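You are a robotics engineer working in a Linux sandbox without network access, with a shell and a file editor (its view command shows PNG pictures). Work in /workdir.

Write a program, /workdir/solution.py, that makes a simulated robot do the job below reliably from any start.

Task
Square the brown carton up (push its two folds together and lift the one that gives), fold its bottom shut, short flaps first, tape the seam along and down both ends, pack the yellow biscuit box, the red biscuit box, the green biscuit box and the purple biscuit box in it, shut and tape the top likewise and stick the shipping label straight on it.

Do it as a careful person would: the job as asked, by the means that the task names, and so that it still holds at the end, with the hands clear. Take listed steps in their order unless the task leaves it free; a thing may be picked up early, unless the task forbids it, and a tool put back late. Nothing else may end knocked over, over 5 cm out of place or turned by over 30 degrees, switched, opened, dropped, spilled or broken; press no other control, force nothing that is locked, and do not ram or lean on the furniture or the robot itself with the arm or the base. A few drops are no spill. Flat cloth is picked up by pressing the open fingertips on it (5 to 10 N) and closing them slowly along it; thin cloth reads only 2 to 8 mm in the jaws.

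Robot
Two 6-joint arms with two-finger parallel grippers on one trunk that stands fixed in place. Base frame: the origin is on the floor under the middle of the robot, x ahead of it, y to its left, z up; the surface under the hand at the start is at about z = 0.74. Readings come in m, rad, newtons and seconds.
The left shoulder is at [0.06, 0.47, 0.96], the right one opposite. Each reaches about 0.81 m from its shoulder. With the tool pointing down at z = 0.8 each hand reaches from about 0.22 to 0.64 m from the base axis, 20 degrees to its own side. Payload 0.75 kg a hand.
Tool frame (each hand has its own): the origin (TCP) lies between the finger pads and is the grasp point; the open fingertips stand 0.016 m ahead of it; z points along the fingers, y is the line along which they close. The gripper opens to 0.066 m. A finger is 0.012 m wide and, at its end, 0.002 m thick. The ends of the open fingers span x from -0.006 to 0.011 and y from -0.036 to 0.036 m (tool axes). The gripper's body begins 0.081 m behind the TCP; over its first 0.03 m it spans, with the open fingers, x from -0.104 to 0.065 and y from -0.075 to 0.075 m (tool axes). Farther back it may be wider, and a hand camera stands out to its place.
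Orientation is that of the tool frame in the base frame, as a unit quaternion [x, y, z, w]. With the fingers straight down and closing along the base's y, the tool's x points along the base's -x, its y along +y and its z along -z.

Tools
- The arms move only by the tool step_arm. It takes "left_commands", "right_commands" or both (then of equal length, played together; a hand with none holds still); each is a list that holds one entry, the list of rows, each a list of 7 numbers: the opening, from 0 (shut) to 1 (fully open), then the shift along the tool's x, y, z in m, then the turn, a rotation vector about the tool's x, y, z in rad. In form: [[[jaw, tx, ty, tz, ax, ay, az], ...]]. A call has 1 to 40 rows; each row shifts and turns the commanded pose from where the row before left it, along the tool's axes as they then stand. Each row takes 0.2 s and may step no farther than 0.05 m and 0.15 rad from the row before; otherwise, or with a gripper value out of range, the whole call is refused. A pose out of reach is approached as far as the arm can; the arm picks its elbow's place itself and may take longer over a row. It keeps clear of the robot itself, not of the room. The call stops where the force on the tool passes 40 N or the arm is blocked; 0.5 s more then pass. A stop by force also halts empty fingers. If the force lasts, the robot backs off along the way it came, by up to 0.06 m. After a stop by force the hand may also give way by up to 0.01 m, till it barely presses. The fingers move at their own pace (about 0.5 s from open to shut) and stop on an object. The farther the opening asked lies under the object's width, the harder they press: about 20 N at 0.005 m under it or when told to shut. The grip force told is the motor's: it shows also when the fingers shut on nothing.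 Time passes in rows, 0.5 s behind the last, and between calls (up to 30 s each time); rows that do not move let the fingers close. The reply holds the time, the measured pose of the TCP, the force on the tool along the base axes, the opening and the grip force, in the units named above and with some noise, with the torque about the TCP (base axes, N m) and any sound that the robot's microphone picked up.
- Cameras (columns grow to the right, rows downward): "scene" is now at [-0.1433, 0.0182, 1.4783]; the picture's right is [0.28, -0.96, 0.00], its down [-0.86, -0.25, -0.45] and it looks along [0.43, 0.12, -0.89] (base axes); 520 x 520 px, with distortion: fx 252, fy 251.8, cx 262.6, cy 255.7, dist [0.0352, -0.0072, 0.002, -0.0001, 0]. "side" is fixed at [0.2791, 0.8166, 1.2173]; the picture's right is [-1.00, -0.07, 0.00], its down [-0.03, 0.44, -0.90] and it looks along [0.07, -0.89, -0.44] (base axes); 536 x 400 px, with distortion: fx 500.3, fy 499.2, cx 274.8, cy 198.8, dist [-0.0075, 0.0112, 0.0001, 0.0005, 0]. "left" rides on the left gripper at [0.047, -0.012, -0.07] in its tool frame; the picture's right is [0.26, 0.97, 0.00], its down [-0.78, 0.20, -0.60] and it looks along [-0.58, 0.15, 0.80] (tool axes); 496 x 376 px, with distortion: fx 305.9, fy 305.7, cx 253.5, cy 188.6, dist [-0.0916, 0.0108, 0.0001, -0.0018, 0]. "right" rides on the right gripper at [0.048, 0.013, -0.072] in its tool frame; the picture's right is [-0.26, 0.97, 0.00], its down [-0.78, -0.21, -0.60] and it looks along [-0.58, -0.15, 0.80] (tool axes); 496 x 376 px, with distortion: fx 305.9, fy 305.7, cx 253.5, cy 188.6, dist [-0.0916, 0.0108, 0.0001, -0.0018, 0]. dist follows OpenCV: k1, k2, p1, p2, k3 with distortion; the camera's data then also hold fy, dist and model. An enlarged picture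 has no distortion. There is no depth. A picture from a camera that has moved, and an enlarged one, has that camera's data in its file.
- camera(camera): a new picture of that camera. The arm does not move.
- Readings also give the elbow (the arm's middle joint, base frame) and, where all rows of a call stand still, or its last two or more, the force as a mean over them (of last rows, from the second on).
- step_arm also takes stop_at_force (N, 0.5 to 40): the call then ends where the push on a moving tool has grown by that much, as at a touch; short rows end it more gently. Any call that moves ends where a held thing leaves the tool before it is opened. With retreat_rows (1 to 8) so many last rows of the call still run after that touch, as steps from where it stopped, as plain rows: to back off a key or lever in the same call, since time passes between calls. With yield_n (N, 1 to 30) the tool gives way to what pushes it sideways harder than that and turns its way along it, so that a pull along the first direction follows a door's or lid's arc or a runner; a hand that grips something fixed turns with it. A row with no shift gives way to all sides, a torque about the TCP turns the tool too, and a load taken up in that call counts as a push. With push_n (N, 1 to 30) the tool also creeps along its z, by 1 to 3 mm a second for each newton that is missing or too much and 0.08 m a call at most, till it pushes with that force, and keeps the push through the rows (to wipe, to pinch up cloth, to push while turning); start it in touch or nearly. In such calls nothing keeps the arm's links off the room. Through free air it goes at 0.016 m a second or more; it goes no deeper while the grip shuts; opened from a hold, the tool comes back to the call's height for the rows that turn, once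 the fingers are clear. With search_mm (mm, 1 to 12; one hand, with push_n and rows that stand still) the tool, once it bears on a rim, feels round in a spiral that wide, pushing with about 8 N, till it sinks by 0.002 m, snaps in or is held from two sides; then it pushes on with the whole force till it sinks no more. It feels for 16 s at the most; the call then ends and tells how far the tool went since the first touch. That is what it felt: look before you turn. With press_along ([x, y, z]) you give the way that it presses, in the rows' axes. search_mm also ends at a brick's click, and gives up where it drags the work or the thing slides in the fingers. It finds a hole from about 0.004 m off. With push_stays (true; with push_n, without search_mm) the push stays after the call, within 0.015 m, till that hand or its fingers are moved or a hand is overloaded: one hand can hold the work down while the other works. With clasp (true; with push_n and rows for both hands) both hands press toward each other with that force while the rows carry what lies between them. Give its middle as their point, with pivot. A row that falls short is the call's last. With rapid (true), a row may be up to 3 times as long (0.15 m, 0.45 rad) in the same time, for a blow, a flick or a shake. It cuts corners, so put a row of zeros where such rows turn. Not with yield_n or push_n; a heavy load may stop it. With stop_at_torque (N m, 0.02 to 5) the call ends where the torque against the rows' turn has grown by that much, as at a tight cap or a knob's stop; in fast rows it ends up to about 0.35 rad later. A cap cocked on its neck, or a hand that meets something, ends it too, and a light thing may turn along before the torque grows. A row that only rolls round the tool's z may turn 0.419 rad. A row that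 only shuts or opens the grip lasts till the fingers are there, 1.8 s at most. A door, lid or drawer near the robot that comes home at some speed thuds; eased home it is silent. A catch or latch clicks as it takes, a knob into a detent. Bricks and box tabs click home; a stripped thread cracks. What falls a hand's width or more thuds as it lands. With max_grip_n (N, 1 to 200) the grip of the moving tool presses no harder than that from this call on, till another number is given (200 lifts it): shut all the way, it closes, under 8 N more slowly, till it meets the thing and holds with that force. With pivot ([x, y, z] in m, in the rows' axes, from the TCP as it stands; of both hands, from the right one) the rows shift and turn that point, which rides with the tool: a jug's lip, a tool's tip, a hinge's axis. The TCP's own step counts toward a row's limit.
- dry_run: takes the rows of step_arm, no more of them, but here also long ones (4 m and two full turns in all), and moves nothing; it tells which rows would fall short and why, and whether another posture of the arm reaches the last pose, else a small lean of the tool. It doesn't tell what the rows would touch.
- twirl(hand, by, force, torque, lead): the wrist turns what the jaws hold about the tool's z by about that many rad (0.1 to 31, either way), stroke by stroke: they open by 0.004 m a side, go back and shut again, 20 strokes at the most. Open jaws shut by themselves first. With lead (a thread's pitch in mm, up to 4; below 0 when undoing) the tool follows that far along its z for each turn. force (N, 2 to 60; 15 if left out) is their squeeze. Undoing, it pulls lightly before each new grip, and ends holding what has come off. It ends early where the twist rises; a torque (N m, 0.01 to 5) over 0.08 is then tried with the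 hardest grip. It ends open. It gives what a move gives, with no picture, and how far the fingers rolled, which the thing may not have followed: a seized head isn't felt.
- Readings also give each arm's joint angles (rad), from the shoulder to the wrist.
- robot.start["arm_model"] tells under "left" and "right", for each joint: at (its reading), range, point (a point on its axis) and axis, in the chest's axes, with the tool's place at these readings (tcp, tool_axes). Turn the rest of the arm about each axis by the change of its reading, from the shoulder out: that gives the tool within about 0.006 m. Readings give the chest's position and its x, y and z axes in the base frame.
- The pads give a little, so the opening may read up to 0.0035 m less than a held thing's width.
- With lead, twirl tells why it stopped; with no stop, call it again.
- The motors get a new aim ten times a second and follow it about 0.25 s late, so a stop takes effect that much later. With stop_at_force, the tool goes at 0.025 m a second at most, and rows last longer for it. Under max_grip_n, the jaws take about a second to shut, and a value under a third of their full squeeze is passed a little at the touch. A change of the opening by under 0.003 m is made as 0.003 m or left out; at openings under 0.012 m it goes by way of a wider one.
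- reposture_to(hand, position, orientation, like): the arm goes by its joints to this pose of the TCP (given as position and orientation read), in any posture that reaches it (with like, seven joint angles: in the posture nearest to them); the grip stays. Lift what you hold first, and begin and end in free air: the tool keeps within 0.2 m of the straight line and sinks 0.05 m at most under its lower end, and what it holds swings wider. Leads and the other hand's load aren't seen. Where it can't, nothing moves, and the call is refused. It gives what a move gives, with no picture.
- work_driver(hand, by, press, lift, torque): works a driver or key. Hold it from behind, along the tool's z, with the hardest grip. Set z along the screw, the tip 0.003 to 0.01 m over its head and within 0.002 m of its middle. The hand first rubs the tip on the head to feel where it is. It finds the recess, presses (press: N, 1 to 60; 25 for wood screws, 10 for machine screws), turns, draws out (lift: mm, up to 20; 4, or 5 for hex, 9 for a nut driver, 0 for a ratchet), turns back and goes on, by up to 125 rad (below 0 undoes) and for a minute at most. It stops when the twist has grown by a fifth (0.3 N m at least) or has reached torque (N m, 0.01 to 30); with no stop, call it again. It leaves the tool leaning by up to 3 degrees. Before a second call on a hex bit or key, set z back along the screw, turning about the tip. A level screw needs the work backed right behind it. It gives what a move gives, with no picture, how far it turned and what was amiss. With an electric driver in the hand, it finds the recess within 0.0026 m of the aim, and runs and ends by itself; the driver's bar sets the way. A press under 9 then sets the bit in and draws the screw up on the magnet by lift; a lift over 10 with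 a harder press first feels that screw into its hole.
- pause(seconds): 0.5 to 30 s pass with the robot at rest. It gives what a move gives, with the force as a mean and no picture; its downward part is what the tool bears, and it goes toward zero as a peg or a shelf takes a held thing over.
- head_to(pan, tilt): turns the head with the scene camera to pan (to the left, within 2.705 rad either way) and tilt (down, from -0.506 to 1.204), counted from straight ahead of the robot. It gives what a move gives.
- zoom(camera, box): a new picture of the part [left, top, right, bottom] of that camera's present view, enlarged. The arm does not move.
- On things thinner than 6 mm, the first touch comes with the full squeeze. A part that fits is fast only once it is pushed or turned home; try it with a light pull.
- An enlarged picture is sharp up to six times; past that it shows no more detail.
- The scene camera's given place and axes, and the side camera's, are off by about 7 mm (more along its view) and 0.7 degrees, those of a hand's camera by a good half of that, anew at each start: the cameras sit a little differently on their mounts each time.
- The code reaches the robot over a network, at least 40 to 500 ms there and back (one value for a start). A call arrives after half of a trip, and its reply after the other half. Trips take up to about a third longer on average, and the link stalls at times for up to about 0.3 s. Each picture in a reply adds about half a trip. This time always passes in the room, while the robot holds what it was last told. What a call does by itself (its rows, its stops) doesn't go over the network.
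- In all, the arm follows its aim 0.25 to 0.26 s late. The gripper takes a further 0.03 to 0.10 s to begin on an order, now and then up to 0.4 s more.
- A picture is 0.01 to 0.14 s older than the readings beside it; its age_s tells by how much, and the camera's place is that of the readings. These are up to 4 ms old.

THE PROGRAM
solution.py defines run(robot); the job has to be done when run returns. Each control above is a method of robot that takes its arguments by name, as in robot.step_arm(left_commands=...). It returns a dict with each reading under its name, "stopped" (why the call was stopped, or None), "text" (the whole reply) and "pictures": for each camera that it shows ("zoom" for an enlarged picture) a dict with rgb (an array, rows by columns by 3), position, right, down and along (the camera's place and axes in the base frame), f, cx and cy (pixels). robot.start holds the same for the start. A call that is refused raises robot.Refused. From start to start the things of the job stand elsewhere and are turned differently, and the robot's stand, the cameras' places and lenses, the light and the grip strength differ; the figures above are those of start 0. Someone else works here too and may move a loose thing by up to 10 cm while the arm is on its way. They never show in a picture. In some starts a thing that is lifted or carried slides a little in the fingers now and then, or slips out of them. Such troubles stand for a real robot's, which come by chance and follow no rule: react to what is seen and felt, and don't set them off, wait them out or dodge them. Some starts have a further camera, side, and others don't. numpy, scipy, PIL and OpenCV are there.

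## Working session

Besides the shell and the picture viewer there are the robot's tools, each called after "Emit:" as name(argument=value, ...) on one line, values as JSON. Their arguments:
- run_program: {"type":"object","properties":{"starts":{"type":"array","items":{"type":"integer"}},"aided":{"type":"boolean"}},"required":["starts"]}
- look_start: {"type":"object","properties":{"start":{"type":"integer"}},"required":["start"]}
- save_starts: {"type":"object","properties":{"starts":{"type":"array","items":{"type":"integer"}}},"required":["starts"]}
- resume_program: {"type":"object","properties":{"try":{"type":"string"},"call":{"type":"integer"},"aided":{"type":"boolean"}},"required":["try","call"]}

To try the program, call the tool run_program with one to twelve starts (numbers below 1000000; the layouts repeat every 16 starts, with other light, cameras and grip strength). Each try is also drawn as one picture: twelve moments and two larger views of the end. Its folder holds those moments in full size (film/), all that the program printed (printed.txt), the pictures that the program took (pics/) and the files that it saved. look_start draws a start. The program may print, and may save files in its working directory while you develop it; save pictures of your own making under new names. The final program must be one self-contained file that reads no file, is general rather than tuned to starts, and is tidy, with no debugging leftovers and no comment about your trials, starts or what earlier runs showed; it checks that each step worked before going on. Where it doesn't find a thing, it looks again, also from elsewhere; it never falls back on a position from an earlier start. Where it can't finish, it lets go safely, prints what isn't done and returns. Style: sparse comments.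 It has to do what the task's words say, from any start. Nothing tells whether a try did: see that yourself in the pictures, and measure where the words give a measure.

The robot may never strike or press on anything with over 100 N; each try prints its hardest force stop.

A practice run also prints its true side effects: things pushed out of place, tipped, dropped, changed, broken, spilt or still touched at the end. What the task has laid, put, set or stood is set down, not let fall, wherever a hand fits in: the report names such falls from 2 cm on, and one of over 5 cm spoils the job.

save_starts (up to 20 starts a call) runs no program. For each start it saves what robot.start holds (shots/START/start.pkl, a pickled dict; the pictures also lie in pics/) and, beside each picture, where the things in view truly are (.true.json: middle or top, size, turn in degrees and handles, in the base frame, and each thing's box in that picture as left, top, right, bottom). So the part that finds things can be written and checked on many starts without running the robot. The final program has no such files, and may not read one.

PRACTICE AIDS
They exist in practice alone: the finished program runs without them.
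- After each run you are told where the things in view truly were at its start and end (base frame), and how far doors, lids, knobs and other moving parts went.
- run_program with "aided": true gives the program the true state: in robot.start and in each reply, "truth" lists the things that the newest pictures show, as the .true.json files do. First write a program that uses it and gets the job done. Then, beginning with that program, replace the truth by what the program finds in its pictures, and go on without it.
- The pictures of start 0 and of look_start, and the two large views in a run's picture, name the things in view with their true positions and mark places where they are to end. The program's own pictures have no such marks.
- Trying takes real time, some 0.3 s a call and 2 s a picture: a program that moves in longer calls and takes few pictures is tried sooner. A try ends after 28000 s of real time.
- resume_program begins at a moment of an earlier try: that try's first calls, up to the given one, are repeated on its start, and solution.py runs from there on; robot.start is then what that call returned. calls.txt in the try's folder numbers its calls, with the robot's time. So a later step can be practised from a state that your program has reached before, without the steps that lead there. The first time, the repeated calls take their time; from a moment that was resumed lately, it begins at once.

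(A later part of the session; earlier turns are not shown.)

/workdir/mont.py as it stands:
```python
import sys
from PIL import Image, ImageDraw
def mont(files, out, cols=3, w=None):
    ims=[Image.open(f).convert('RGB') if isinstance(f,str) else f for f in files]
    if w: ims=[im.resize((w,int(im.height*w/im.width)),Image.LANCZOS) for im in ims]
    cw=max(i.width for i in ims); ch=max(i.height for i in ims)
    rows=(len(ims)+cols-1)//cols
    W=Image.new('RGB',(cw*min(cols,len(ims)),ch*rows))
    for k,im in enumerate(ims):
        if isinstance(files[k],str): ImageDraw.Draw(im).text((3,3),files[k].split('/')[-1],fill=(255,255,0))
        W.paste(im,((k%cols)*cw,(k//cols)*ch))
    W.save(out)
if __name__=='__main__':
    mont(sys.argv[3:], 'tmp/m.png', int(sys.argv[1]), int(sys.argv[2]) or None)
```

Emit:
run_program(starts=[0,1,2,4,5,6,11,15,12,13], aided=true)

```text
start 0: the program ran to its end; ended at 692 s after 275 calls; force stops 4, the hardest at 49 N; side effects: none; picture: runs/089_start0/film.png
truly, at the start (base frame, m): brown carton middle [0.251, 0.016, 0.742], turned -102.0 degrees; yellow biscuit box middle [0.527, 0.162, 0.756], turned 110.0 degrees; brown carton inside top [0.212, 0.024, 0.811], turned -102.0 degrees; red biscuit box middle [0.4, 0.151, 0.756], turned 57.0 degrees; green biscuit box middle [0.523, 0.033, 0.756], turned -115.0 degrees; purple biscuit box middle [0.419, -0.078, 0.756], turned 0.0 degrees; shipping label middle [0.362, 0.313, 0.815], turned -91.0 degrees; label feeder middle [0.4, 0.312, 0.777], turned -91.0 degrees; brown carton back top flap middle [0.302, -0.133, 0.75], turned to 0.0 degrees (shut 90.0, open 0.0); brown carton back wall middle [0.224, -0.116, 0.75], turned to 178.0 degrees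 (shut 90.0, open 0.0); brown carton front top flap middle [0.33, 0.0, 0.742], turned to 0.0 degrees (shut 90.0, open 0.0); brown carton left top flap middle [0.332, 0.032, 0.748], turned to 0.0 degrees (shut 90.0, open 0.0); brown carton left wall middle [0.258, 0.048, 0.748], turned to 2.0 degrees (shut 90.0, open 0.0); cashew cookie middle [0.349, 0.437, 0.759], turned 51.0 degrees; cashew cookie middle [0.291, 0.437, 0.759], turned 4.0 degrees; baked pineapple tart middle [0.407, 0.437, 0.759], turned -43.0 degrees
truly, at the end (base frame, m): brown carton middle [0.333, 0.128, 0.742], turned -90.0 degrees; yellow biscuit box middle [0.527, 0.162, 0.756], turned 110.0 degrees; brown carton inside top [0.293, 0.128, 0.811], turned -90.0 degrees; red biscuit box middle [0.507, 0.251, 0.756], turned -180.0 degrees; green biscuit box middle [0.523, 0.033, 0.756], turned -115.0 degrees; purple biscuit box middle [0.51, -0.079, 0.756], turned 0.0 degrees; shipping label middle [0.362, 0.313, 0.815], turned -91.0 degrees; chocolate tart middle [0.291, 0.495, 0.759], turned -43.0 degrees; baked pineapple tart middle [0.233, 0.495, 0.759], turned 4.0 degrees; baked pineapple tart middle [0.291, 0.553, 0.759], turned 51.0 degrees; cashew cookie middle [0.233, 0.553, 0.759], turned -90.0 degrees; cashew cookie middle [0.291, 0.437, 0.759], turned 4.0 degrees; chocolate tart middle [0.233, 0.437, 0.759], turned -90.0 degrees; chocolate tart middle [0.349, 0.495, 0.759], turned 51.0 degrees; chocolate tart middle [0.349, 0.553, 0.759], turned 4.0 degrees; cashew cookie middle [0.349, 0.437, 0.759], turned 51.0 degrees
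truly, parts that move: brown carton back top flap turns from 90 (shut) to 0 (open) degrees: 0 at the start, 0 to 0.4 on the way, 0.4 at the end; brown carton back wall turns from 90 (shut) to 0 (open) degrees: 178 at the start, 178 to 178 on the way, 178 at the end; brown carton front top flap turns from 90 (shut) to 0 (open) degrees: 0 at the start, 0 to 0.2 on the way, 0.2 at the end; brown carton left top flap turns from 90 (shut) to 0 (open) degrees: 0 at the start, 0 to 0.2 on the way, 0.2 at the end; brown carton left wall turns from 90 (shut) to 0 (open) degrees: 2 at the start, 2 to 2 on the way, 2 at the end; brown carton back bottom flap turns from 90 (shut) to 0 (open) degrees: 0 at the start, 0 to 0 on the way, 0 at the end; brown carton left bottom flap turns from 90 (shut) to 0 (open) degrees: 0 at the start, 0 to 0 on the way, 0 at the end; brown carton front bottom flap turns from 90 (shut) to 0 (open) degrees: 0 at the start, 0 to 0 on the way, -0 at the end

start 1: the program ran to its end; ended at 1759 s after 881 calls; force stops 0; side effects: none; picture: runs/089_start1/film.png
truly, at the start (base frame, m): brown carton middle [0.295, -0.024, 0.742], turned -98.0 degrees; yellow biscuit box middle [0.493, 0.064, 0.756], turned -78.0 degrees; brown carton inside top [0.256, -0.019, 0.811], turned -98.0 degrees; red biscuit box middle [0.543, -0.03, 0.756], turned 8.0 degrees; green biscuit box middle [0.464, -0.177, 0.756], turned -4.0 degrees; purple biscuit box middle [0.566, -0.171, 0.756], turned 99.0 degrees; shipping label middle [0.4, 0.187, 0.815], turned -91.0 degrees; brown carton back wall middle [0.277, -0.158, 0.75], turned to 178.0 degrees (shut 90.0, open 0.0); brown carton back top flap middle [0.357, -0.169, 0.75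], turned to 0.0 degrees (shut 90.0, open 0.0); brown carton back bottom flap middle [0.198, -0.147, 0.75], turned to 0.0 degrees (shut 90.0, open 0.0); brown carton front top flap middle [0.375, -0.035, 0.742], turned to 0.0 degrees (shut 90.0, open 0.0); brown carton left bottom flap middle [0.224, 0.018, 0.748], turned to 0.0 degrees (shut 90.0, open 0.0); brown carton left wall middle [0.3, 0.008, 0.748], turned to 2.0 degrees (shut 90.0, open 0.0); brown carton left top flap middle [0.375, -0.002, 0.748], turned to 0.0 degrees (shut 90.0, open 0.0); red tape gun middle [0.401, -0.329, 0.769], turned -2.0 degrees; label feeder middle [0.438, 0.187, 0.777], turned -91.0 degrees
truly, at the end (base frame, m): brown carton middle [0.412, 0.013, 0.787], turned -56.0 degrees; yellow biscuit box middle [0.371, -0.016, 0.794], turned 36.0 degrees; brown carton inside top [0.354, -0.026, 0.748], turned -56.0 degrees; red biscuit box middle [0.404, -0.067, 0.764], turned 30.0 degrees; green biscuit box middle [0.33, 0.04, 0.764], turned -146.0 degrees; purple biscuit box middle [0.367, -0.009, 0.762], turned 32.0 degrees; shipping label middle [0.328, -0.044, 0.835], turned -145.0 degrees; cashew cookie middle [0.283, 0.453, 0.759], turned -90.0 degrees; tiffin handle middle [0.32, 0.595, 0.769], turned -90.0 degrees; baked pineapple tart middle [0.341, 0.453, 0.759], turned 51.0 degrees; black thumb nut middle [0.25, 0.563, 0.749], turned -90.0 degrees; baked pineapple tart middle [0.283, 0.395, 0.759], turned 4.0 degrees; chocolate tart middle [0.341, 0.395, 0.759], turned -43.0 degrees; chocolate tart middle [0.399, 0.453, 0.759], turned 4.0 degrees; chocolate tart middle [0.283, 0.337, 0.759], turned -90.0 degrees; chocolate tart middle [0.399, 0.395, 0.759], turned 51.0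 degrees
truly, parts that move: brown carton back wall turns from 90 (shut) to 0 (open) degrees: 178 at the start, 45 to 178 on the way, 89.5 at the end; brown carton back top flap turns from 90 (shut) to 0 (open) degrees: 0 at the start, -1.5 to 90.4 on the way, 90.3 at the end; brown carton back bottom flap turns from 90 (shut) to 0 (open) degrees: 0 at the start, -1.5 to 90.6 on the way, 90 at the end; brown carton front top flap turns from 90 (shut) to 0 (open) degrees: 0 at the start, -74.7 to 90.4 on the way, 90 at the end; brown carton left bottom flap turns from 90 (shut) to 0 (open) degrees: 0 at the start, -0.7 to 142.5 on the way, 89.7 at the end; brown carton left wall turns from 90 (shut) to 0 (open) degrees: 2 at the start, 2 to 135 on the way, 90.5 at the end; brown carton left top flap turns from 90 (shut) to 0 (open) degrees: 0 at the start, -0.6 to 134.6 on the way, 90 at the end; brown carton front bottom flap turns from 90 (shut) to 0 (open) degrees: 0 at the start, -1.5 to 90.6 on the way, 90 at the end
Done.

start 2: the program ran to its end; ended at 2227 s after 1285 calls; force stops 0; side effects: none; picture: runs/089_start2/film.png
truly, at the start (base frame, m): brown carton middle [0.364, -0.065, 0.742], turned -101.0 degrees; yellow biscuit box middle [0.561, -0.026, 0.756], turned -134.0 degrees; brown carton inside top [0.325, -0.057, 0.811], turned -101.0 degrees; red biscuit box middle [0.371, 0.125, 0.756], turned -65.0 degrees; green biscuit box middle [0.526, -0.167, 0.756], turned -2.0 degrees; purple biscuit box middle [0.511, -0.259, 0.756], turned 1.0 degrees; shipping label middle [0.496, 0.124, 0.815], turned -85.0 degrees; brown carton left bottom flap middle [0.296, -0.018, 0.748], turned to 0.0 degrees (shut 90.0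, open 0.0); cashew cookie middle [0.341, 0.287, 0.759], turned 4.0 degrees; chocolate tart middle [0.283, 0.287, 0.759], turned -90.0 degrees; brown carton left wall middle [0.37, -0.033, 0.748], turned to 2.0 degrees (shut 90.0, open 0.0); cashew cookie middle [0.399, 0.287, 0.759], turned 51.0 degrees; label feeder middle [0.533, 0.127, 0.777], turned -85.0 degrees; brown carton back wall middle [0.338, -0.197, 0.75], turned to 178.0 degrees (shut 90.0, open 0.0); brown carton back bottom flap middle [0.259, -0.181, 0.75], turned to 0.0 degrees (shut 90.0, open 0.0); brown carton front bottom flap middle [0.285, -0.049, 0.742], turned to 0.0 degrees (shut 90.0, open 0.0)
truly, at the end (base frame, m): brown carton middle [0.432, -0.001, 0.787], turned -66.0 degrees; yellow biscuit box middle [0.411, -0.078, 0.764], turned -159.0 degrees; brown carton inside top [0.369, -0.029, 0.748], turned -66.0 degrees; red biscuit box middle [0.384, -0.021, 0.793], turned 23.0 degrees; green biscuit box middle [0.386, -0.012, 0.76], turned 24.0 degrees; purple biscuit box middle [0.361, 0.044, 0.764], turned 25.0 degrees; shipping label middle [0.337, -0.036, 0.835], turned -154.0 degrees; tiffin handle middle [0.32, 0.545, 0.769], turned -90.0 degrees; black thumb nut middle [0.25, 0.513, 0.749], turned -90.0 degrees; cashew cookie middle [0.283, 0.403, 0.759], turned -90.0 degrees; baked pineapple tart middle [0.341, 0.403, 0.759], turned 51.0 degrees; baked pineapple tart middle [0.283, 0.345, 0.759], turned 4.0 degrees; chocolate tart middle [0.399, 0.403, 0.759], turned 4.0 degrees; chocolate tart middle [0.341, 0.345, 0.759], turned -43.0 degrees; red tape gun middle [0.383, -0.388, 0.769], turned -1.0 degrees; tiffin carrier base middle [0.44, 0.55, 0.803], turned -90.0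 degrees
truly, parts that move: brown carton left bottom flap turns from 90 (shut) to 0 (open) degrees: 0 at the start, -1.3 to 142.1 on the way, 89.7 at the end; brown carton left wall turns from 90 (shut) to 0 (open) degrees: 2 at the start, 2 to 135 on the way, 90.1 at the end; brown carton back wall turns from 90 (shut) to 0 (open) degrees: 178 at the start, 45 to 178 on the way, 89.9 at the end; brown carton back bottom flap turns from 90 (shut) to 0 (open) degrees: 0 at the start, -0.4 to 90.5 on the way, 90 at the end; brown carton front bottom flap turns from 90 (shut) to 0 (open) degrees: 0 at the start, -0.9 to 90.5 on the way, 90 at the end; brown carton right wall turns from 90 (shut) to 0 (open) degrees: 2 at the start, 2 to 135 on the way, 90.1 at the end; brown carton right bottom flap turns from 90 (shut) to 0 (open) degrees: -0 at the start, -0 to 141.1 on the way, 89.7 at the end; brown carton back top flap turns from 90 (shut) to 0 (open) degrees: 0 at the start, -0.5 to 90.4 on the way, 90.3 at the end
Done.

start 4: the program ran to its end; ended at 1803 s after 847 calls; force stops 0; side effects: none; picture: runs/089_start4/film.png
truly, at the start (base frame, m): brown carton middle [0.38, -0.048, 0.742], turned -90.0 degrees; yellow biscuit box middle [0.381, 0.138, 0.756], turned 106.0 degrees; brown carton inside top [0.34, -0.048, 0.811], turned -90.0 degrees; red biscuit box middle [0.577, -0.03, 0.756], turned 4.0 degrees; green biscuit box middle [0.578, -0.138, 0.756], turned 176.0 degrees; purple biscuit box middle [0.565, -0.239, 0.756], turned -2.0 degrees; shipping label middle [0.483, 0.15, 0.815], turned -90.0 degrees; red tape gun middle [0.434, -0.377, 0.769], turned 0.0 degrees; brown carton back top flap middle [0.46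, -0.182, 0.75], turned to 0.0 degrees (shut 90.0, open 0.0); brown carton back wall middle [0.38, -0.182, 0.75], turned to 178.0 degrees (shut 90.0, open 0.0); brown carton back bottom flap middle [0.3, -0.182, 0.75], turned to 0.0 degrees (shut 90.0, open 0.0); chocolate tart middle [0.333, 0.287, 0.759], turned -90.0 degrees; cashew cookie middle [0.391, 0.287, 0.759], turned 4.0 degrees; brown carton left bottom flap middle [0.304, -0.015, 0.748], turned to 0.0 degrees (shut 90.0, open 0.0); label feeder middle [0.521, 0.15, 0.777], turned -90.0 degrees; brown carton left wall middle [0.38, -0.015, 0.748], turned to 2.0 degrees (shut 90.0, open 0.0)
truly, at the end (base frame, m): brown carton middle [0.433, 0.003, 0.787], turned -62.0 degrees; yellow biscuit box middle [0.385, -0.013, 0.793], turned -152.0 degrees; brown carton inside top [0.371, -0.029, 0.748], turned -62.0 degrees; red biscuit box middle [0.414, -0.079, 0.764], turned 17.0 degrees; green biscuit box middle [0.359, 0.041, 0.764], turned -152.0 degrees; purple biscuit box middle [0.393, -0.012, 0.76], turned 27.0 degrees; shipping label middle [0.341, -0.049, 0.835], turned -151.0 degrees; tiffin handle middle [0.37, 0.545, 0.769], turned -90.0 degrees; black thumb nut middle [0.3, 0.513, 0.749], turned -90.0 degrees; cashew cookie middle [0.333, 0.403, 0.759], turned -90.0 degrees; baked pineapple tart middle [0.391, 0.403, 0.759], turned 51.0 degrees; baked pineapple tart middle [0.333, 0.345, 0.759], turned 4.0 degrees; chocolate tart middle [0.391, 0.345, 0.759], turned -43.0 degrees; chocolate tart middle [0.449, 0.403, 0.759], turned 4.0 degrees; chocolate tart middle [0.333, 0.287, 0.759], turned -90.0 degrees; red tape gun middle [0.433, -0.377, 0.769], turned -6.0 degrees
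truly, parts that move: brown carton back top flap turns from 90 (shut) to 0 (open) degrees: 0 at the start, -0.7 to 90.4 on the way, 90.3 at the end; brown carton back wall turns from 90 (shut) to 0 (open) degrees: 178 at the start, 45 to 178 on the way, 89.5 at the end; brown carton back bottom flap turns from 90 (shut) to 0 (open) degrees: 0 at the start, -0.1 to 90.5 on the way, 90 at the end; brown carton left bottom flap turns from 90 (shut) to 0 (open) degrees: 0 at the start, -0.2 to 142 on the way, 89.7 at the end; brown carton left wall turns from 90 (shut) to 0 (open) degrees: 2 at the start, 2 to 135 on the way, 90.5 at the end; brown carton front top flap turns from 90 (shut) to 0 (open) degrees: 0 at the start, -74.3 to 90.4 on the way, 90 at the end; brown carton left top flap turns from 90 (shut) to 0 (open) degrees: 0 at the start, -0.8 to 134.6 on the way, 90 at the end; brown carton front bottom flap turns from 90 (shut) to 0 (open) degrees: 0 at the start, -0.2 to 90.5 on the way, 90 at the end
Done.

start 5: the program ran to its end; ended at 2177 s after 881 calls; force stops 1, the hardest at 43 N; side effects: none; picture: runs/089_start5/film.png
truly, at the start (base frame, m): brown carton middle [0.33, -0.098, 0.742], turned -90.0 degrees; yellow biscuit box middle [0.515, -0.037, 0.756], turned 2.0 degrees; brown carton inside top [0.29, -0.098, 0.811], turned -90.0 degrees; red biscuit box middle [0.515, -0.121, 0.756], turned -1.0 degrees; green biscuit box middle [0.515, -0.205, 0.756], turned 1.0 degrees; purple biscuit box middle [0.498, -0.303, 0.756], turned 60.0 degrees; shipping label middle [0.433, 0.1, 0.815], turned -90.0 degrees; brown carton back wall middle [0.33, -0.232, 0.75], turned to 178.0 degrees (shut 90.0, open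 0.0); brown carton back top flap middle [0.41, -0.232, 0.75], turned to 0.0 degrees (shut 90.0, open 0.0); brown carton back bottom flap middle [0.25, -0.232, 0.75], turned to 0.0 degrees (shut 90.0, open 0.0); brown carton left bottom flap middle [0.254, -0.065, 0.748], turned to 0.0 degrees (shut 90.0, open 0.0); brown carton left wall middle [0.33, -0.065, 0.748], turned to 2.0 degrees (shut 90.0, open 0.0); red tape gun middle [0.383, -0.427, 0.769], turned 0.0 degrees; brown carton front top flap middle [0.41, -0.098, 0.742], turned to 0.0 degrees (shut 90.0, open 0.0); label feeder middle [0.471, 0.1, 0.777], turned -90.0 degrees; brown carton front bottom flap middle [0.25, -0.098, 0.742], turned to 0.0 degrees (shut 90.0, open 0.0)
truly, at the end (base frame, m): brown carton middle [0.426, 0.0, 0.787], turned -60.0 degrees; yellow biscuit box middle [0.345, 0.027, 0.764], turned 31.0 degrees; brown carton inside top [0.366, -0.035, 0.748], turned -60.0 degrees; red biscuit box middle [0.381, -0.022, 0.793], turned 28.0 degrees; green biscuit box middle [0.381, -0.021, 0.76], turned 28.0 degrees; purple biscuit box middle [0.415, -0.082, 0.764], turned 22.0 degrees; shipping label middle [0.331, -0.048, 0.835], turned -146.0 degrees; tiffin handle middle [0.32, 0.495, 0.769], turned -90.0 degrees; black thumb nut middle [0.25, 0.463, 0.749], turned -90.0 degrees; red tape gun middle [0.371, -0.429, 0.769], turned -11.0 degrees; cashew cookie middle [0.283, 0.353, 0.759], turned -90.0 degrees; baked pineapple tart middle [0.341, 0.353, 0.759], turned 51.0 degrees; yellow tiffin tier middle [0.295, 0.65, 0.755], turned 0.0 degrees; tiffin carrier base middle [0.44, 0.5, 0.803], turned -90.0 degrees; chocolate tart middle [0.399, 0.353, 0.759], turned 4.0 degrees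; baked pineapple tart middle [0.283, 0.295, 0.759], turned 4.0 degrees
truly, parts that move: brown carton back wall turns from 90 (shut) to 0 (open) degrees: 178 at the start, 45 to 178 on the way, 89.4 at the end; brown carton back top flap turns from 90 (shut) to 0 (open) degrees: 0 at the start, 0 to 90.4 on the way, 90.4 at the end; brown carton back bottom flap turns from 90 (shut) to 0 (open) degrees: 0 at the start, -1.2 to 90.4 on the way, 90 at the end; brown carton left bottom flap turns from 90 (shut) to 0 (open) degrees: 0 at the start, -2.5 to 142.1 on the way, 89.7 at the end; brown carton left wall turns from 90 (shut) to 0 (open) degrees: 2 at the start, 2 to 135 on the way, 90.6 at the end; brown carton front top flap turns from 90 (shut) to 0 (open) degrees: 0 at the start, -74.5 to 90.4 on the way, 89.8 at the end; brown carton front bottom flap turns from 90 (shut) to 0 (open) degrees: 0 at the start, -0.3 to 90.4 on the way, 90 at the end; brown carton left top flap turns from 90 (shut) to 0 (open) degrees: 0 at the start, -0.4 to 134.6 on the way, 90 at the end
Done.

start 6: the program ran to its end; ended at 510 s after 218 calls; force stops 4, the hardest at 60 N; side effects: none; picture: runs/089_start6/film.png
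truly, at the start (base frame, m): yellow biscuit box middle [0.523, 0.175, 0.756], turned 85.0 degrees; brown carton inside top [0.331, -0.008, 0.811], turned -114.0 degrees; red biscuit box middle [0.538, 0.074, 0.756], turned -81.0 degrees; green biscuit box middle [0.541, -0.07, 0.756], turned -31.0 degrees; purple biscuit box middle [0.534, -0.194, 0.756], turned -35.0 degrees; shipping label middle [0.345, 0.192, 0.815], turned -82.0 degrees; label feeder middle [0.382, 0.197, 0.777], turned -82.0 degrees; brown carton left bottom flap middle [0.31, 0.037, 0.748], turned to 0.0 degrees (shut 90.0, open 0.0); brown carton left wall middle [0.38, 0.006, 0.748], turned to 2.0 degrees (shut 90.0, open 0.0); brown carton front bottom flap middle [0.294, 0.009, 0.742], turned to 0.0 degrees (shut 90.0, open 0.0); cashew cookie middle [0.341, 0.337, 0.759], turned 4.0 degrees; chocolate tart middle [0.283, 0.337, 0.759], turned -90.0 degrees; cashew cookie middle [0.399, 0.337, 0.759], turned 51.0 degrees; brown carton left top flap middle [0.45, -0.024, 0.748], turned to 0.0 degrees (shut 90.0, open 0.0); baked pineapple tart middle [0.457, 0.337, 0.759], turned -43.0 degrees; brown carton front top flap middle [0.44, -0.056, 0.742], turned to 0.0 degrees (shut 90.0, open 0.0)
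truly, at the end (base frame, m): brown carton middle [0.324, -0.02, 0.742], turned -92.0 degrees; yellow biscuit box middle [0.523, 0.175, 0.756], turned 85.0 degrees; brown carton inside top [0.284, -0.018, 0.811], turned -92.0 degrees; red biscuit box middle [0.538, 0.074, 0.756], turned -81.0 degrees; green biscuit box middle [0.541, -0.07, 0.756], turned -31.0 degrees; purple biscuit box middle [0.534, -0.194, 0.756], turned -35.0 degrees; shipping label middle [0.345, 0.192, 0.815], turned -82.0 degrees; cashew cookie middle [0.283, 0.453, 0.759], turned -90.0 degrees; tiffin handle middle [0.32, 0.595, 0.769], turned -90.0 degrees; baked pineapple tart middle [0.341, 0.453, 0.759], turned 51.0 degrees; black thumb nut middle [0.25, 0.563, 0.749], turned -90.0 degrees; baked pineapple tart middle [0.283, 0.395, 0.759], turned 4.0 degrees; chocolate tart middle [0.341, 0.395, 0.759], turned -43.0 degrees; chocolate tart middle [0.399, 0.453, 0.759], turned 4.0 degrees; chocolate tart middle [0.283, 0.337, 0.759], turned -90.0 degrees; chocolate tart middle [0.399, 0.395, 0.759], turned 51.0 degrees
truly, parts that move: brown carton left bottom flap turns from 90 (shut) to 0 (open) degrees: 0 at the start, 0 to 0 on the way, 0 at the end; brown carton left wall turns from 90 (shut) to 0 (open) degrees: 2 at the start, 2 to 2 on the way, 2 at the end; brown carton front bottom flap turns from 90 (shut) to 0 (open) degrees: 0 at the start, 0 to 0.1 on the way, 0.1 at the end; brown carton left top flap turns from 90 (shut) to 0 (open) degrees: 0 at the start, 0 to 0 on the way, 0 at the end; brown carton front top flap turns from 90 (shut) to 0 (open) degrees: 0 at the start, 0 to 0.1 on the way, 0.1 at the end; brown carton back wall turns from 90 (shut) to 0 (open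) degrees: 178 at the start, 178 to 178 on the way, 178 at the end; brown carton back top flap turns from 90 (shut) to 0 (open) degrees: 0 at the start, 0 to 0 on the way, 0 at the end; brown carton back bottom flap turns from 90 (shut) to 0 (open) degrees: 0 at the start, 0 to 0 on the way, 0 at the end

start 11: the simulator could not run this start; take another

start 15: the program ran to its end; ended at 1961 s after 989 calls; force stops 1, the hardest at 40 N; side effects: none; picture: runs/089_start15/film.png
truly, at the start (base frame, m): brown carton middle [0.287, 0.097, 0.742], turned -64.0 degrees; yellow biscuit box middle [0.284, 0.282, 0.756], turned -77.0 degrees; brown carton inside top [0.251, 0.08, 0.811], turned -64.0 degrees; red biscuit box middle [0.523, 0.06, 0.756], turned 114.0 degrees; green biscuit box middle [0.538, -0.086, 0.756], turned 123.0 degrees; purple biscuit box middle [0.477, 0.183, 0.756], turned 13.0 degrees; shipping label middle [0.493, 0.319, 0.815], turned -92.0 degrees; brown carton back wall middle [0.345, -0.024, 0.75], turned to 178.0 degrees (shut 90.0, open 0.0); brown carton back bottom flap middle [0.273, -0.059, 0.75], turned to 0.0 degrees (shut 90.0, open 0.0); brown carton back top flap middle [0.417, 0.01, 0.75], turned to 0.0 degrees (shut 90.0, open 0.0); red tape gun middle [0.375, -0.229, 0.769], turned 1.0 degrees; brown carton front bottom flap middle [0.215, 0.063, 0.742], turned to 0.0 degrees (shut 90.0, open 0.0); brown carton front top flap middle [0.359, 0.132, 0.742], turned to 0.0 degrees (shut 90.0, open 0.0); brown carton left wall middle [0.273, 0.127, 0.748], turned to 2.0 degrees (shut 90.0, open 0.0); brown carton left bottom flap middle [0.204, 0.094, 0.748], turned to 0.0 degrees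 (shut 90.0, open 0.0); brown carton left top flap middle [0.341, 0.16, 0.748], turned to 0.0 degrees (shut 90.0, open 0.0)
truly, at the end (base frame, m): brown carton middle [0.43, -0.001, 0.787], turned -63.0 degrees; yellow biscuit box middle [0.38, -0.018, 0.762], turned -155.0 degrees; brown carton inside top [0.369, -0.033, 0.748], turned -63.0 degrees; red biscuit box middle [0.413, -0.077, 0.764], turned -160.0 degrees; green biscuit box middle [0.386, -0.024, 0.794], turned 27.0 degrees; purple biscuit box middle [0.349, 0.039, 0.764], turned 29.0 degrees; shipping label middle [0.338, -0.045, 0.835], turned -152.0 degrees; baked pineapple tart middle [0.283, 0.495, 0.759], turned 4.0 degrees; cashew cookie middle [0.283, 0.553, 0.759], turned -90.0 degrees; chocolate tart middle [0.283, 0.437, 0.759], turned -90.0 degrees; chocolate tart middle [0.341, 0.495, 0.759], turned -43.0 degrees; baked pineapple tart middle [0.341, 0.553, 0.759], turned 51.0 degrees; cashew cookie middle [0.341, 0.437, 0.759], turned 4.0 degrees; chocolate tart middle [0.399, 0.495, 0.759], turned 51.0 degrees; tart board middle [0.37, 0.495, 0.744], turned -90.0 degrees; chocolate tart middle [0.399, 0.553, 0.759], turned 4.0 degrees
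truly, parts that move: brown carton back wall turns from 90 (shut) to 0 (open) degrees: 178 at the start, 45 to 178 on the way, 89.7 at the end; brown carton back bottom flap turns from 90 (shut) to 0 (open) degrees: 0 at the start, -0.8 to 90.6 on the way, 90 at the end; brown carton back top flap turns from 90 (shut) to 0 (open) degrees: 0 at the start, -0.5 to 90.4 on the way, 90.3 at the end; brown carton front bottom flap turns from 90 (shut) to 0 (open) degrees: 0 at the start, -1.3 to 90.6 on the way, 90 at the end; brown carton front top flap turns from 90 (shut) to 0 (open) degrees: 0 at the start, -74.3 to 90.4 on the way, 90.2 at the end; brown carton left wall turns from 90 (shut) to 0 (open) degrees: 2 at the start, 2 to 135 on the way, 90.3 at the end; brown carton left bottom flap turns from 90 (shut) to 0 (open) degrees: 0 at the start, -0.9 to 141.6 on the way, 89.7 at the end; brown carton left top flap turns from 90 (shut) to 0 (open) degrees: 0 at the start, -0.9 to 134.7 on the way, 90 at the end
Done.

start 12: the program ran to its end; ended at 2445 s after 1208 calls; force stops 0; side effects: none; picture: runs/089_start12/film.png
truly, at the start (base frame, m): yellow biscuit box middle [0.565, 0.163, 0.756], turned 2.0 degrees; brown carton inside top [0.34, 0.102, 0.811], turned -90.0 degrees; red biscuit box middle [0.565, 0.079, 0.756], turned -1.0 degrees; green biscuit box middle [0.565, -0.005, 0.756], turned 1.0 degrees; purple biscuit box middle [0.552, -0.08, 0.756], turned 15.0 degrees; shipping label middle [0.483, 0.3, 0.815], turned -90.0 degrees; brown carton back wall middle [0.38, -0.032, 0.75], turned to 178.0 degrees (shut 90.0, open 0.0); brown carton back bottom flap middle [0.3, -0.032, 0.75], turned to 0.0 degrees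 (shut 90.0, open 0.0); brown carton right wall middle [0.38, -0.065, 0.744], turned to 2.0 degrees (shut 90.0, open 0.0); brown carton right bottom flap middle [0.304, -0.065, 0.744], turned to -0.0 degrees (shut 90.0, open 0.0); brown carton right top flap middle [0.456, -0.065, 0.744], turned to -0.0 degrees (shut 90.0, open 0.0); brown carton back top flap middle [0.46, -0.032, 0.75], turned to 0.0 degrees (shut 90.0, open 0.0); red tape gun middle [0.434, -0.227, 0.769], turned 0.0 degrees; brown carton front bottom flap middle [0.3, 0.102, 0.742], turned to 0.0 degrees (shut 90.0, open 0.0); brown carton left bottom flap middle [0.304, 0.135, 0.748], turned to 0.0 degrees (shut 90.0, open 0.0); brown carton left wall middle [0.38, 0.135, 0.748], turned to 2.0 degrees (shut 90.0, open 0.0)
truly, at the end (base frame, m): brown carton middle [0.431, 0.006, 0.787], turned -61.0 degrees; yellow biscuit box middle [0.419, -0.068, 0.764], turned 26.0 degrees; brown carton inside top [0.37, -0.027, 0.748], turned -61.0 degrees; red biscuit box middle [0.356, 0.039, 0.764], turned 32.0 degrees; green biscuit box middle [0.39, -0.015, 0.793], turned 27.0 degrees; purple biscuit box middle [0.384, -0.012, 0.76], turned 27.0 degrees; shipping label middle [0.34, -0.043, 0.835], turned -152.0 degrees; baked pineapple tart middle [0.333, 0.495, 0.759], turned 4.0 degrees; cashew cookie middle [0.333, 0.553, 0.759], turned -90.0 degrees; chocolate tart middle [0.333, 0.437, 0.759], turned -90.0 degrees; chocolate tart middle [0.391, 0.495, 0.759], turned -43.0 degrees; baked pineapple tart middle [0.391, 0.553, 0.759], turned 51.0 degrees; cashew cookie middle [0.391, 0.437, 0.759], turned 4.0 degrees; black thumb nut middle [0.3, 0.663, 0.749], turned -90.0 degrees; tart board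 middle [0.42, 0.495, 0.744], turned -90.0 degrees; chocolate tart middle [0.449, 0.495, 0.759], turned 51.0 degrees
truly, parts that move: brown carton back wall turns from 90 (shut) to 0 (open) degrees: 178 at the start, 45 to 178 on the way, 89.8 at the end; brown carton back bottom flap turns from 90 (shut) to 0 (open) degrees: 0 at the start, -0.4 to 90.5 on the way, 90 at the end; brown carton right wall turns from 90 (shut) to 0 (open) degrees: 2 at the start, 2 to 135 on the way, 90.2 at the end; brown carton right bottom flap turns from 90 (shut) to 0 (open) degrees: -0 at the start, -2.2 to 141.6 on the way, 89.7 at the end; brown carton right top flap turns from 90 (shut) to 0 (open) degrees: -0 at the start, -1.8 to 134.6 on the way, 90 at the end; brown carton back top flap turns from 90 (shut) to 0 (open) degrees: 0 at the start, -0.2 to 90.4 on the way, 90.3 at the end; brown carton front bottom flap turns from 90 (shut) to 0 (open) degrees: 0 at the start, -1.2 to 90.5 on the way, 90 at the end; brown carton left bottom flap turns from 90 (shut) to 0 (open) degrees: 0 at the start, -0.6 to 142.3 on the way, 89.7 at the end
Done.

start 13: the program ran to its end; ended at 1288 s after 672 calls; force stops 0; side effects: none; picture: runs/089_start13/film.png
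truly, at the start (base frame, m): brown carton middle [0.386, -0.029, 0.742], turned -95.0 degrees; yellow biscuit box middle [0.396, 0.13, 0.756], turned -12.0 degrees; brown carton inside top [0.347, -0.025, 0.811], turned -95.0 degrees; red biscuit box middle [0.569, -0.09, 0.756], turned -87.0 degrees; green biscuit box middle [0.568, -0.182, 0.756], turned -11.0 degrees; purple biscuit box middle [0.569, -0.263, 0.756], turned -7.0 degrees; shipping label middle [0.521, 0.156, 0.815], turned -126.0 degrees; cashew cookie middle [0.391, 0.287, 0.759], turned 4.0 degrees; label feeder middle [0.551, 0.134, 0.777], turned -126.0 degrees; chocolate tart middle [0.333, 0.287, 0.759], turned -90.0 degrees; cashew cookie middle [0.449, 0.287, 0.759], turned 51.0 degrees; brown carton left wall middle [0.389, 0.004, 0.748], turned to 2.0 degrees (shut 90.0, open 0.0); brown carton left bottom flap middle [0.313, 0.01, 0.748], turned to 0.0 degrees (shut 90.0, open 0.0); baked pineapple tart middle [0.507, 0.287, 0.759], turned -43.0 degrees; brown carton left top flap middle [0.465, -0.002, 0.748], turned to 0.0 degrees (shut 90.0, open 0.0); chocolate tart middle [0.391, 0.345, 0.759], turned -43.0 degrees
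truly, at the end (base frame, m): brown carton middle [0.36, -0.009, 0.787], turned -91.0 degrees; yellow biscuit box middle [0.396, 0.13, 0.756], turned -12.0 degrees; brown carton inside top [0.29, -0.007, 0.748], turned -91.0 degrees; red biscuit box middle [0.308, -0.073, 0.764], turned 173.0 degrees; green biscuit box middle [0.31, 0.054, 0.764], turned 1.0 degrees; purple biscuit box middle [0.307, -0.003, 0.761], turned -1.0 degrees; shipping label middle [0.521, 0.156, 0.815], turned -126.0 degrees; tiffin handle middle [0.37, 0.545, 0.769], turned -90.0 degrees; black thumb nut middle [0.3, 0.513, 0.749], turned -90.0 degrees; cashew cookie middle [0.333, 0.403, 0.759], turned -90.0 degrees; baked pineapple tart middle [0.391, 0.403, 0.759], turned 51.0 degrees; baked pineapple tart middle [0.333, 0.345, 0.759], turned 4.0 degrees; chocolate tart middle [0.391, 0.345, 0.759], turned -43.0 degrees; chocolate tart middle [0.449, 0.403, 0.759], turned 4.0 degrees; chocolate tart middle [0.333, 0.287, 0.759], turned -90.0 degrees; red tape gun middle [0.419, -0.38, 0.769], turned -6.0 degrees
truly, parts that move: brown carton left wall turns from 90 (shut) to 0 (open) degrees: 2 at the start, 2 to 135 on the way, 87.5 at the end; brown carton left bottom flap turns from 90 (shut) to 0 (open) degrees: 0 at the start, 0 to 142.4 on the way, 89.8 at the end; brown carton left top flap turns from 90 (shut) to 0 (open) degrees: 0 at the start, -1.2 to 0 on the way, 0 at the end; brown carton front bottom flap turns from 90 (shut) to 0 (open) degrees: 0 at the start, -0.4 to 90.4 on the way, 90.2 at the end; brown carton front top flap turns from 90 (shut) to 0 (open) degrees: 0 at the start, -73.9 to 1.7 on the way, -40 at the end; brown carton back wall turns from 90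 (shut) to 0 (open) degrees: 178 at the start, 45 to 178 on the way, 92.5 at the end; brown carton back bottom flap turns from 90 (shut) to 0 (open) degrees: 0 at the start, -0.2 to 90.4 on the way, 89.5 at the end; brown carton back top flap turns from 90 (shut) to 0 (open) degrees: 0 at the start, -0.2 to 1.4 on the way, 1.3 at the end
```

```bash
cd /workdir; N=14 W=200 ./S 089; ls runs | tail -12
```

```text
== 0:  | step 1 squaring the carton try 4 call 275 t=692 real=2286
  aside purple right 0.51 -0.08 0
  aside red left 0.51 0.25 0
!! 194 step_arm stopped in row 10 (left hand): the force on the tool passed its limit at 48 N (the readings are from 
!! TROUBLE 194 stopped in row 10 (left hand): the force on the tool passed its limit at 48 N (the readings are from after the ['square_up', 'open_up', 'square']
!! 218 step_arm stopped in row 10 (left hand): the force on the tool passed its limit at 47 N (the readings are from 
!! TROUBLE 218 stopped in row 10 (left hand): the force on the tool passed its limit at 47 N (the readings are from after the ['square_up', 'open_up', 'square']
!! 241 step_arm stopped in row 9 (left hand): the force on the tool passed its limit at 48 N (the readings are from  
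!! TROUBLE 241 stopped in row 9 (left hand): the force on the tool passed its limit at 48 N (the readings are from after the  ['square_up', 'open_up', 'square']
!! 265 step_arm stopped in row 10 (left hand): the force on the tool passed its limit at 49 N (the readings are from 
!! TROUBLE 265 stopped in row 10 (left hand): the force on the tool passed its limit at 49 N (the readings are from after the ['square_up', 'open_up', 'square']
!! CRASH SystemError('stop') [('carry_out', 2188), ('job_note', 2304)]
== 1: Done. | end 881 ? real=2936
  aside green right 0.51 -0.24 -30
!! TROUBLE 181 the carton did not open ['square_up', 'open_up', 'square']
== 2: Done. | end 1285 ? real=3493
!! 279 step_arm stopped in row 13 (right hand): the held thing left the tool; the commanded pose is now the measured 
!! TROUBLE 279 stopped in row 13 (right hand): the held thing left the tool; the commanded pose is now the measured one ['tape', 'press_and_tack', 'take_gun']
  aside red left 0.37 0.19 0
!! 714 step_arm stopped in row 13 (right hand): the held thing left the tool; the commanded pose is now the measured 
!! TROUBLE 714 stopped in row 13 (right hand): the held thing left the tool; the commanded pose is now the measured one ['tape', 'press_and_tack', 'take_gun']
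   799 heard: snap, rip
!! TROUBLE 959 the tape does not hold the flaps ['tape']
!! TROUBLE 1095 the tape does not hold the flaps ['tape']
== 4: Done. | end 847 ? real=2607
!! 511 step_arm stopped in row 6 (right hand): the held thing left the tool; the commanded pose is now the measured  
!! TROUBLE 511 stopped in row 6 (right hand): the held thing left the tool; the commanded pose is now the measured one ['pack', 'pick']
  aside yellow left 0.38 0.19 0
== 5: Done. | end 881 ? real=3032
!! 128 step_arm stopped in row 2 (right hand): the force on the tool passed its limit at 43 N (the readings are from 
!! TROUBLE 128 stopped in row 2 (right hand): the force on the tool passed its limit at 43 N (the readings are from after the ['square_up', 'bring', 'drag']
!! 265 step_arm stopped in row 26 (right hand): the arm was blocked; the commanded pose is now the measured one 
!! TROUBLE 265 stopped in row 26 (right hand): the arm was blocked; the commanded pose is now the measured one ['fold', 'fold_long', 'long_flaps']
== 6:  | step 1 squaring the carton try 4 call 218 t=510 real=1513
!! 145 step_arm stopped in row 7 (left hand): the force on the tool passed its limit at 57 N (the readings are from  
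!! TROUBLE 145 stopped in row 7 (left hand): the force on the tool passed its limit at 57 N (the readings are from after the  ['square_up', 'open_up', 'square']
!! 166 step_arm stopped in row 7 (left hand): the force on the tool passed its limit at 47 N (the readings are from  
!! TROUBLE 166 stopped in row 7 (left hand): the force on the tool passed its limit at 47 N (the readings are from after the  ['square_up', 'open_up', 'square']
!! 187 step_arm stopped in row 7 (left hand): the force on the tool passed its limit at 56 N (the readings are from  
!! TROUBLE 187 stopped in row 7 (left hand): the force on the tool passed its limit at 56 N (the readings are from after the  ['square_up', 'open_up', 'square']
!! 208 step_arm stopped in row 7 (left hand): the force on the tool passed its limit at 60 N (the readings are from  
!! TROUBLE 208 stopped in row 7 (left hand): the force on the tool passed its limit at 60 N (the readings are from after the  ['square_up', 'open_up', 'square']
!! CRASH SystemError('stop') [('carry_out', 2188), ('job_note', 2304)]
== 11:  | step 1 squaring the carton try 0 call 112 t=151 real=348
== 12: Done. | end 1208 ? real=3121
  aside green right 0.54 -0.03 0
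!! TROUBLE 761 the tape does not hold the flaps ['tape']
!! TROUBLE 893 the tape does not hold the flaps ['tape']
   1064 heard: snap, rip
== 13:  | step 8 packing the boxes try 4 call 672 t=1288 real=2548
!! TROUBLE 620 there is no free place for the yellow box ['pack', 'set_aside']
!! TROUBLE 634 there is no free place for the yellow box ['pack', 'set_aside']
!! TROUBLE 648 there is no free place for the yellow box ['pack', 'set_aside']
!! TROUBLE 662 there is no free place for the yellow box ['pack', 'set_aside']
!! CRASH SystemError('stop') [('carry_out', 2188), ('job_note', 2304)]
== 15: Done. | end 989 ? real=3551
  aside purple left 0.51 0.18 0
  aside yellow left 0.24 0.35 0
!! TROUBLE 224 the carton did not open ['square_up', 'open_up', 'square']
!! 251 step_arm stopped in row 2 (left hand): the force on the tool passed its limit at 40 N (the readings are from  
!! TROUBLE 251 stopped in row 2 (left hand): the force on the tool passed its limit at 40 N (the readings are from after the  ['square_up', 'open_up', 'square', 'press']
087_start8
088_start5
089_start0
089_start1
089_start11
089_start12
089_start13
089_start15
089_start2
089_start4
089_start5
089_start6
```

```bash
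cd /workdir && ls runs/089_start11 | head -30; tail -12 runs/089_start11/log.txt | cut -c1-200; cat runs/089_start11/printed.txt | tail; tail -3 runs/089_start11/calls.txt | cut -c1-200; echo; sed -n '/## step 1 .* try 0/,/## step 1 .* try 1/p' runs/089_start0/log.txt | cut -c1-220;  sed -n '/## step 1 .* try 0/,/## step 1 .* try 1/p' runs/089_start6/log.txt | cut -c1-220
```

```text
cp0.pkl
cp1.pkl
log.txt
pics
printed.txt
solution.py
v0012_gun.jpg
v0014_feeder.jpg
v0016_yellow.jpg
v0018_red.jpg
v0020_green.jpg
v0022_purple.jpg
v0024_carton.jpg
v0026_board.jpg
v0103_gun.jpg
v0104_feeder.jpg
v0105_yellow.jpg
v0106_red.jpg
v0107_green.jpg
v0108_purple.jpg
v0109_carton.jpg
v0111_board.jpg
v0113_confirm_yellow.jpg
v0114_confirm_red.jpg
v0115_confirm_green.jpg
v0116_confirm_purple.jpg
v0117_confirm_gun.jpg
v0118_confirm_feeder.jpg
## step 0 finding the things try 0 call 0 t=0 real=0
  12 see gun [0.39 -0.429 0.625] 0.73 err [1 -0] -0
  14 see feeder [0.483 0.1 6.91] 0.68 true [0.483, 0.1, 0.815] -83.0 0
  24 see carton [0.316 -0.117 -13.4 2.77] 0.85 ?
  26 see board [0.651 -0.152 -9.23] 0.53 
  103 see gun [0.39 -0.429 0.6] 0.73 err [1 -0] -0
  104 see feeder [0.483 0.1 7.07] 0.69 true [0.483, 0.1, 0.815] -83.0 0
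  109 see carton [0.316 -0.117 -13.3 2.72] 0.86 ?
  111 see board [0.652 -0.152 -9.31] 0.51 
## step 1 squaring the carton try 0 call 112 t=151 real=348

## step 1 squaring the carton try 0 call 113 t=159 real=384
  aside purple right 0.51 -0.08 0
  126 see near purple [7.17e-05 0.0011 0.427] 0.81 
  128 gripped purple: lag [7 2 1] [0 1 1] o 66.0 48.7 0.251 0.015 -12 th2 
  aside red left 0.51 0.25 0
  147 see near red [-0.000322 0.000276 0.577] 0.92 
  149 gripped red: lag [1 0 1] [3 0 1] o 48.7 65.7 0.251 0.015 -12 th2 
  157 see red [0.507 0.251 0.382 0] 0.53 err [0 0] 0
  159 see red [0.507 0.251 0.286 0] 0.53 err [0 0] 0
  159 see red [0.507 0.251 0.309 0] 0.53 err [0 0] 0
  165 see carton [0.252 0.0158 -11.9 2.59] 0.86 ?
  rated rehearse 0.55 [(0.335 0.126 0)]
  179 see carton [0.334 0.127 -0.311 2.73] 0.84 ?
  rated square 0.97 [(0.334 0.127 -0) 2 0.12 -0.035 27]
!! 194 step_arm stopped in row 10 (left hand): the force on the tool passed its limit at 48 N (the readings are from 
!! TROUBLE 194 stopped in row 10 (left hand): the force on the tool passed its limit at 48 N (the readings are from after the ['square_up', 'open_up', 'square']
## step 1 squaring the carton try 1 call 204 t=438 real=1743
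## step 1 squaring the carton try 0 call 112 t=143 real=394
  119 see carton [0.367 -0.0241 -23.6 2.35] 0.79 ?
  rated rehearse 0.49 [(0.320 -0.024 0)]
  rated drag 0.98 [(0.367 -0.024 -24) (0.320 -0.024 0) 0 0.015]
  135 see carton [0.324 -0.0199 -1.91 2.46] 0.82 ?
  rated square -0.01 [(0.324 -0.020 -2) 2 0.09 -0.025 15]
!! 145 step_arm stopped in row 7 (left hand): the force on the tool passed its limit at 57 N (the readings are from  
!! TROUBLE 145 stopped in row 7 (left hand): the force on the tool passed its limit at 57 N (the readings are from after the  ['square_up', 'open_up', 'square']
## step 1 squaring the carton try 1 call 155 t=290 real=756tail: cannot open 'runs/089_start11/calls.txt' for reading: No such file or directory
```

```bash
cd /workdir && sed -n 186,196p runs/089_start0/calls.txt | cut -c1-200; sed -n 139,146p runs/089_start6/calls.txt | cut -c1-200; ls runs/089_start0/v01[89]* runs/089_start6/v014*; python3 mont.py 2 600 runs/089_start0/v0195_trouble.jpg runs/089_start6/v0146_trouble.jpg; ./S 087 | grep -A4 "== 11"
```

```text
186 400.9 s step_arm
187 405.8 s step_arm
188 409.8 s step_arm
189 411.9 s step_arm
190 412.9 s step_arm
191 414.0 s step_arm
192 415.0 s step_arm
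193 415.2 s zoom
194 418.2 s step_arm
195 418.3 s zoom
196 419.6 s step_arm
139 262.4 s zoom
140 262.6 s zoom
141 262.9 s zoom
142 265.2 s step_arm
143 269.2 s step_arm
144 272.1 s step_arm
145 274.1 s step_arm
146 274.3 s zoom
runs/089_start0/v0180_confirm_yellow.jpg
runs/089_start0/v0181_confirm_red.jpg
runs/089_start0/v0182_confirm_green.jpg
runs/089_start0/v0183_confirm_purple.jpg
runs/089_start0/v0184_confirm_gun.jpg
runs/089_start0/v0185_confirm_feeder.jpg
runs/089_start0/v0193_confirm_carton.jpg
runs/089_start0/v0195_trouble.jpg
runs/089_start6/v0140_confirm_gun.jpg
runs/089_start6/v0141_confirm_feeder.jpg
runs/089_start6/v0146_trouble.jpg
== 11:  | step 1 squaring the carton try 2 call 153 t=293 real=1307
  aside purple right 0.51 -0.3 0
!! TROUBLE 124 the purple box is not in the right hand ['make_room', 'set_aside', 'pick', 'check_grip']
  aside purple right 0.51 -0.3 0
!! TROUBLE 145 the purple box is not in the right hand ['make_room', 'set_aside', 'pick', 'check_grip']
```

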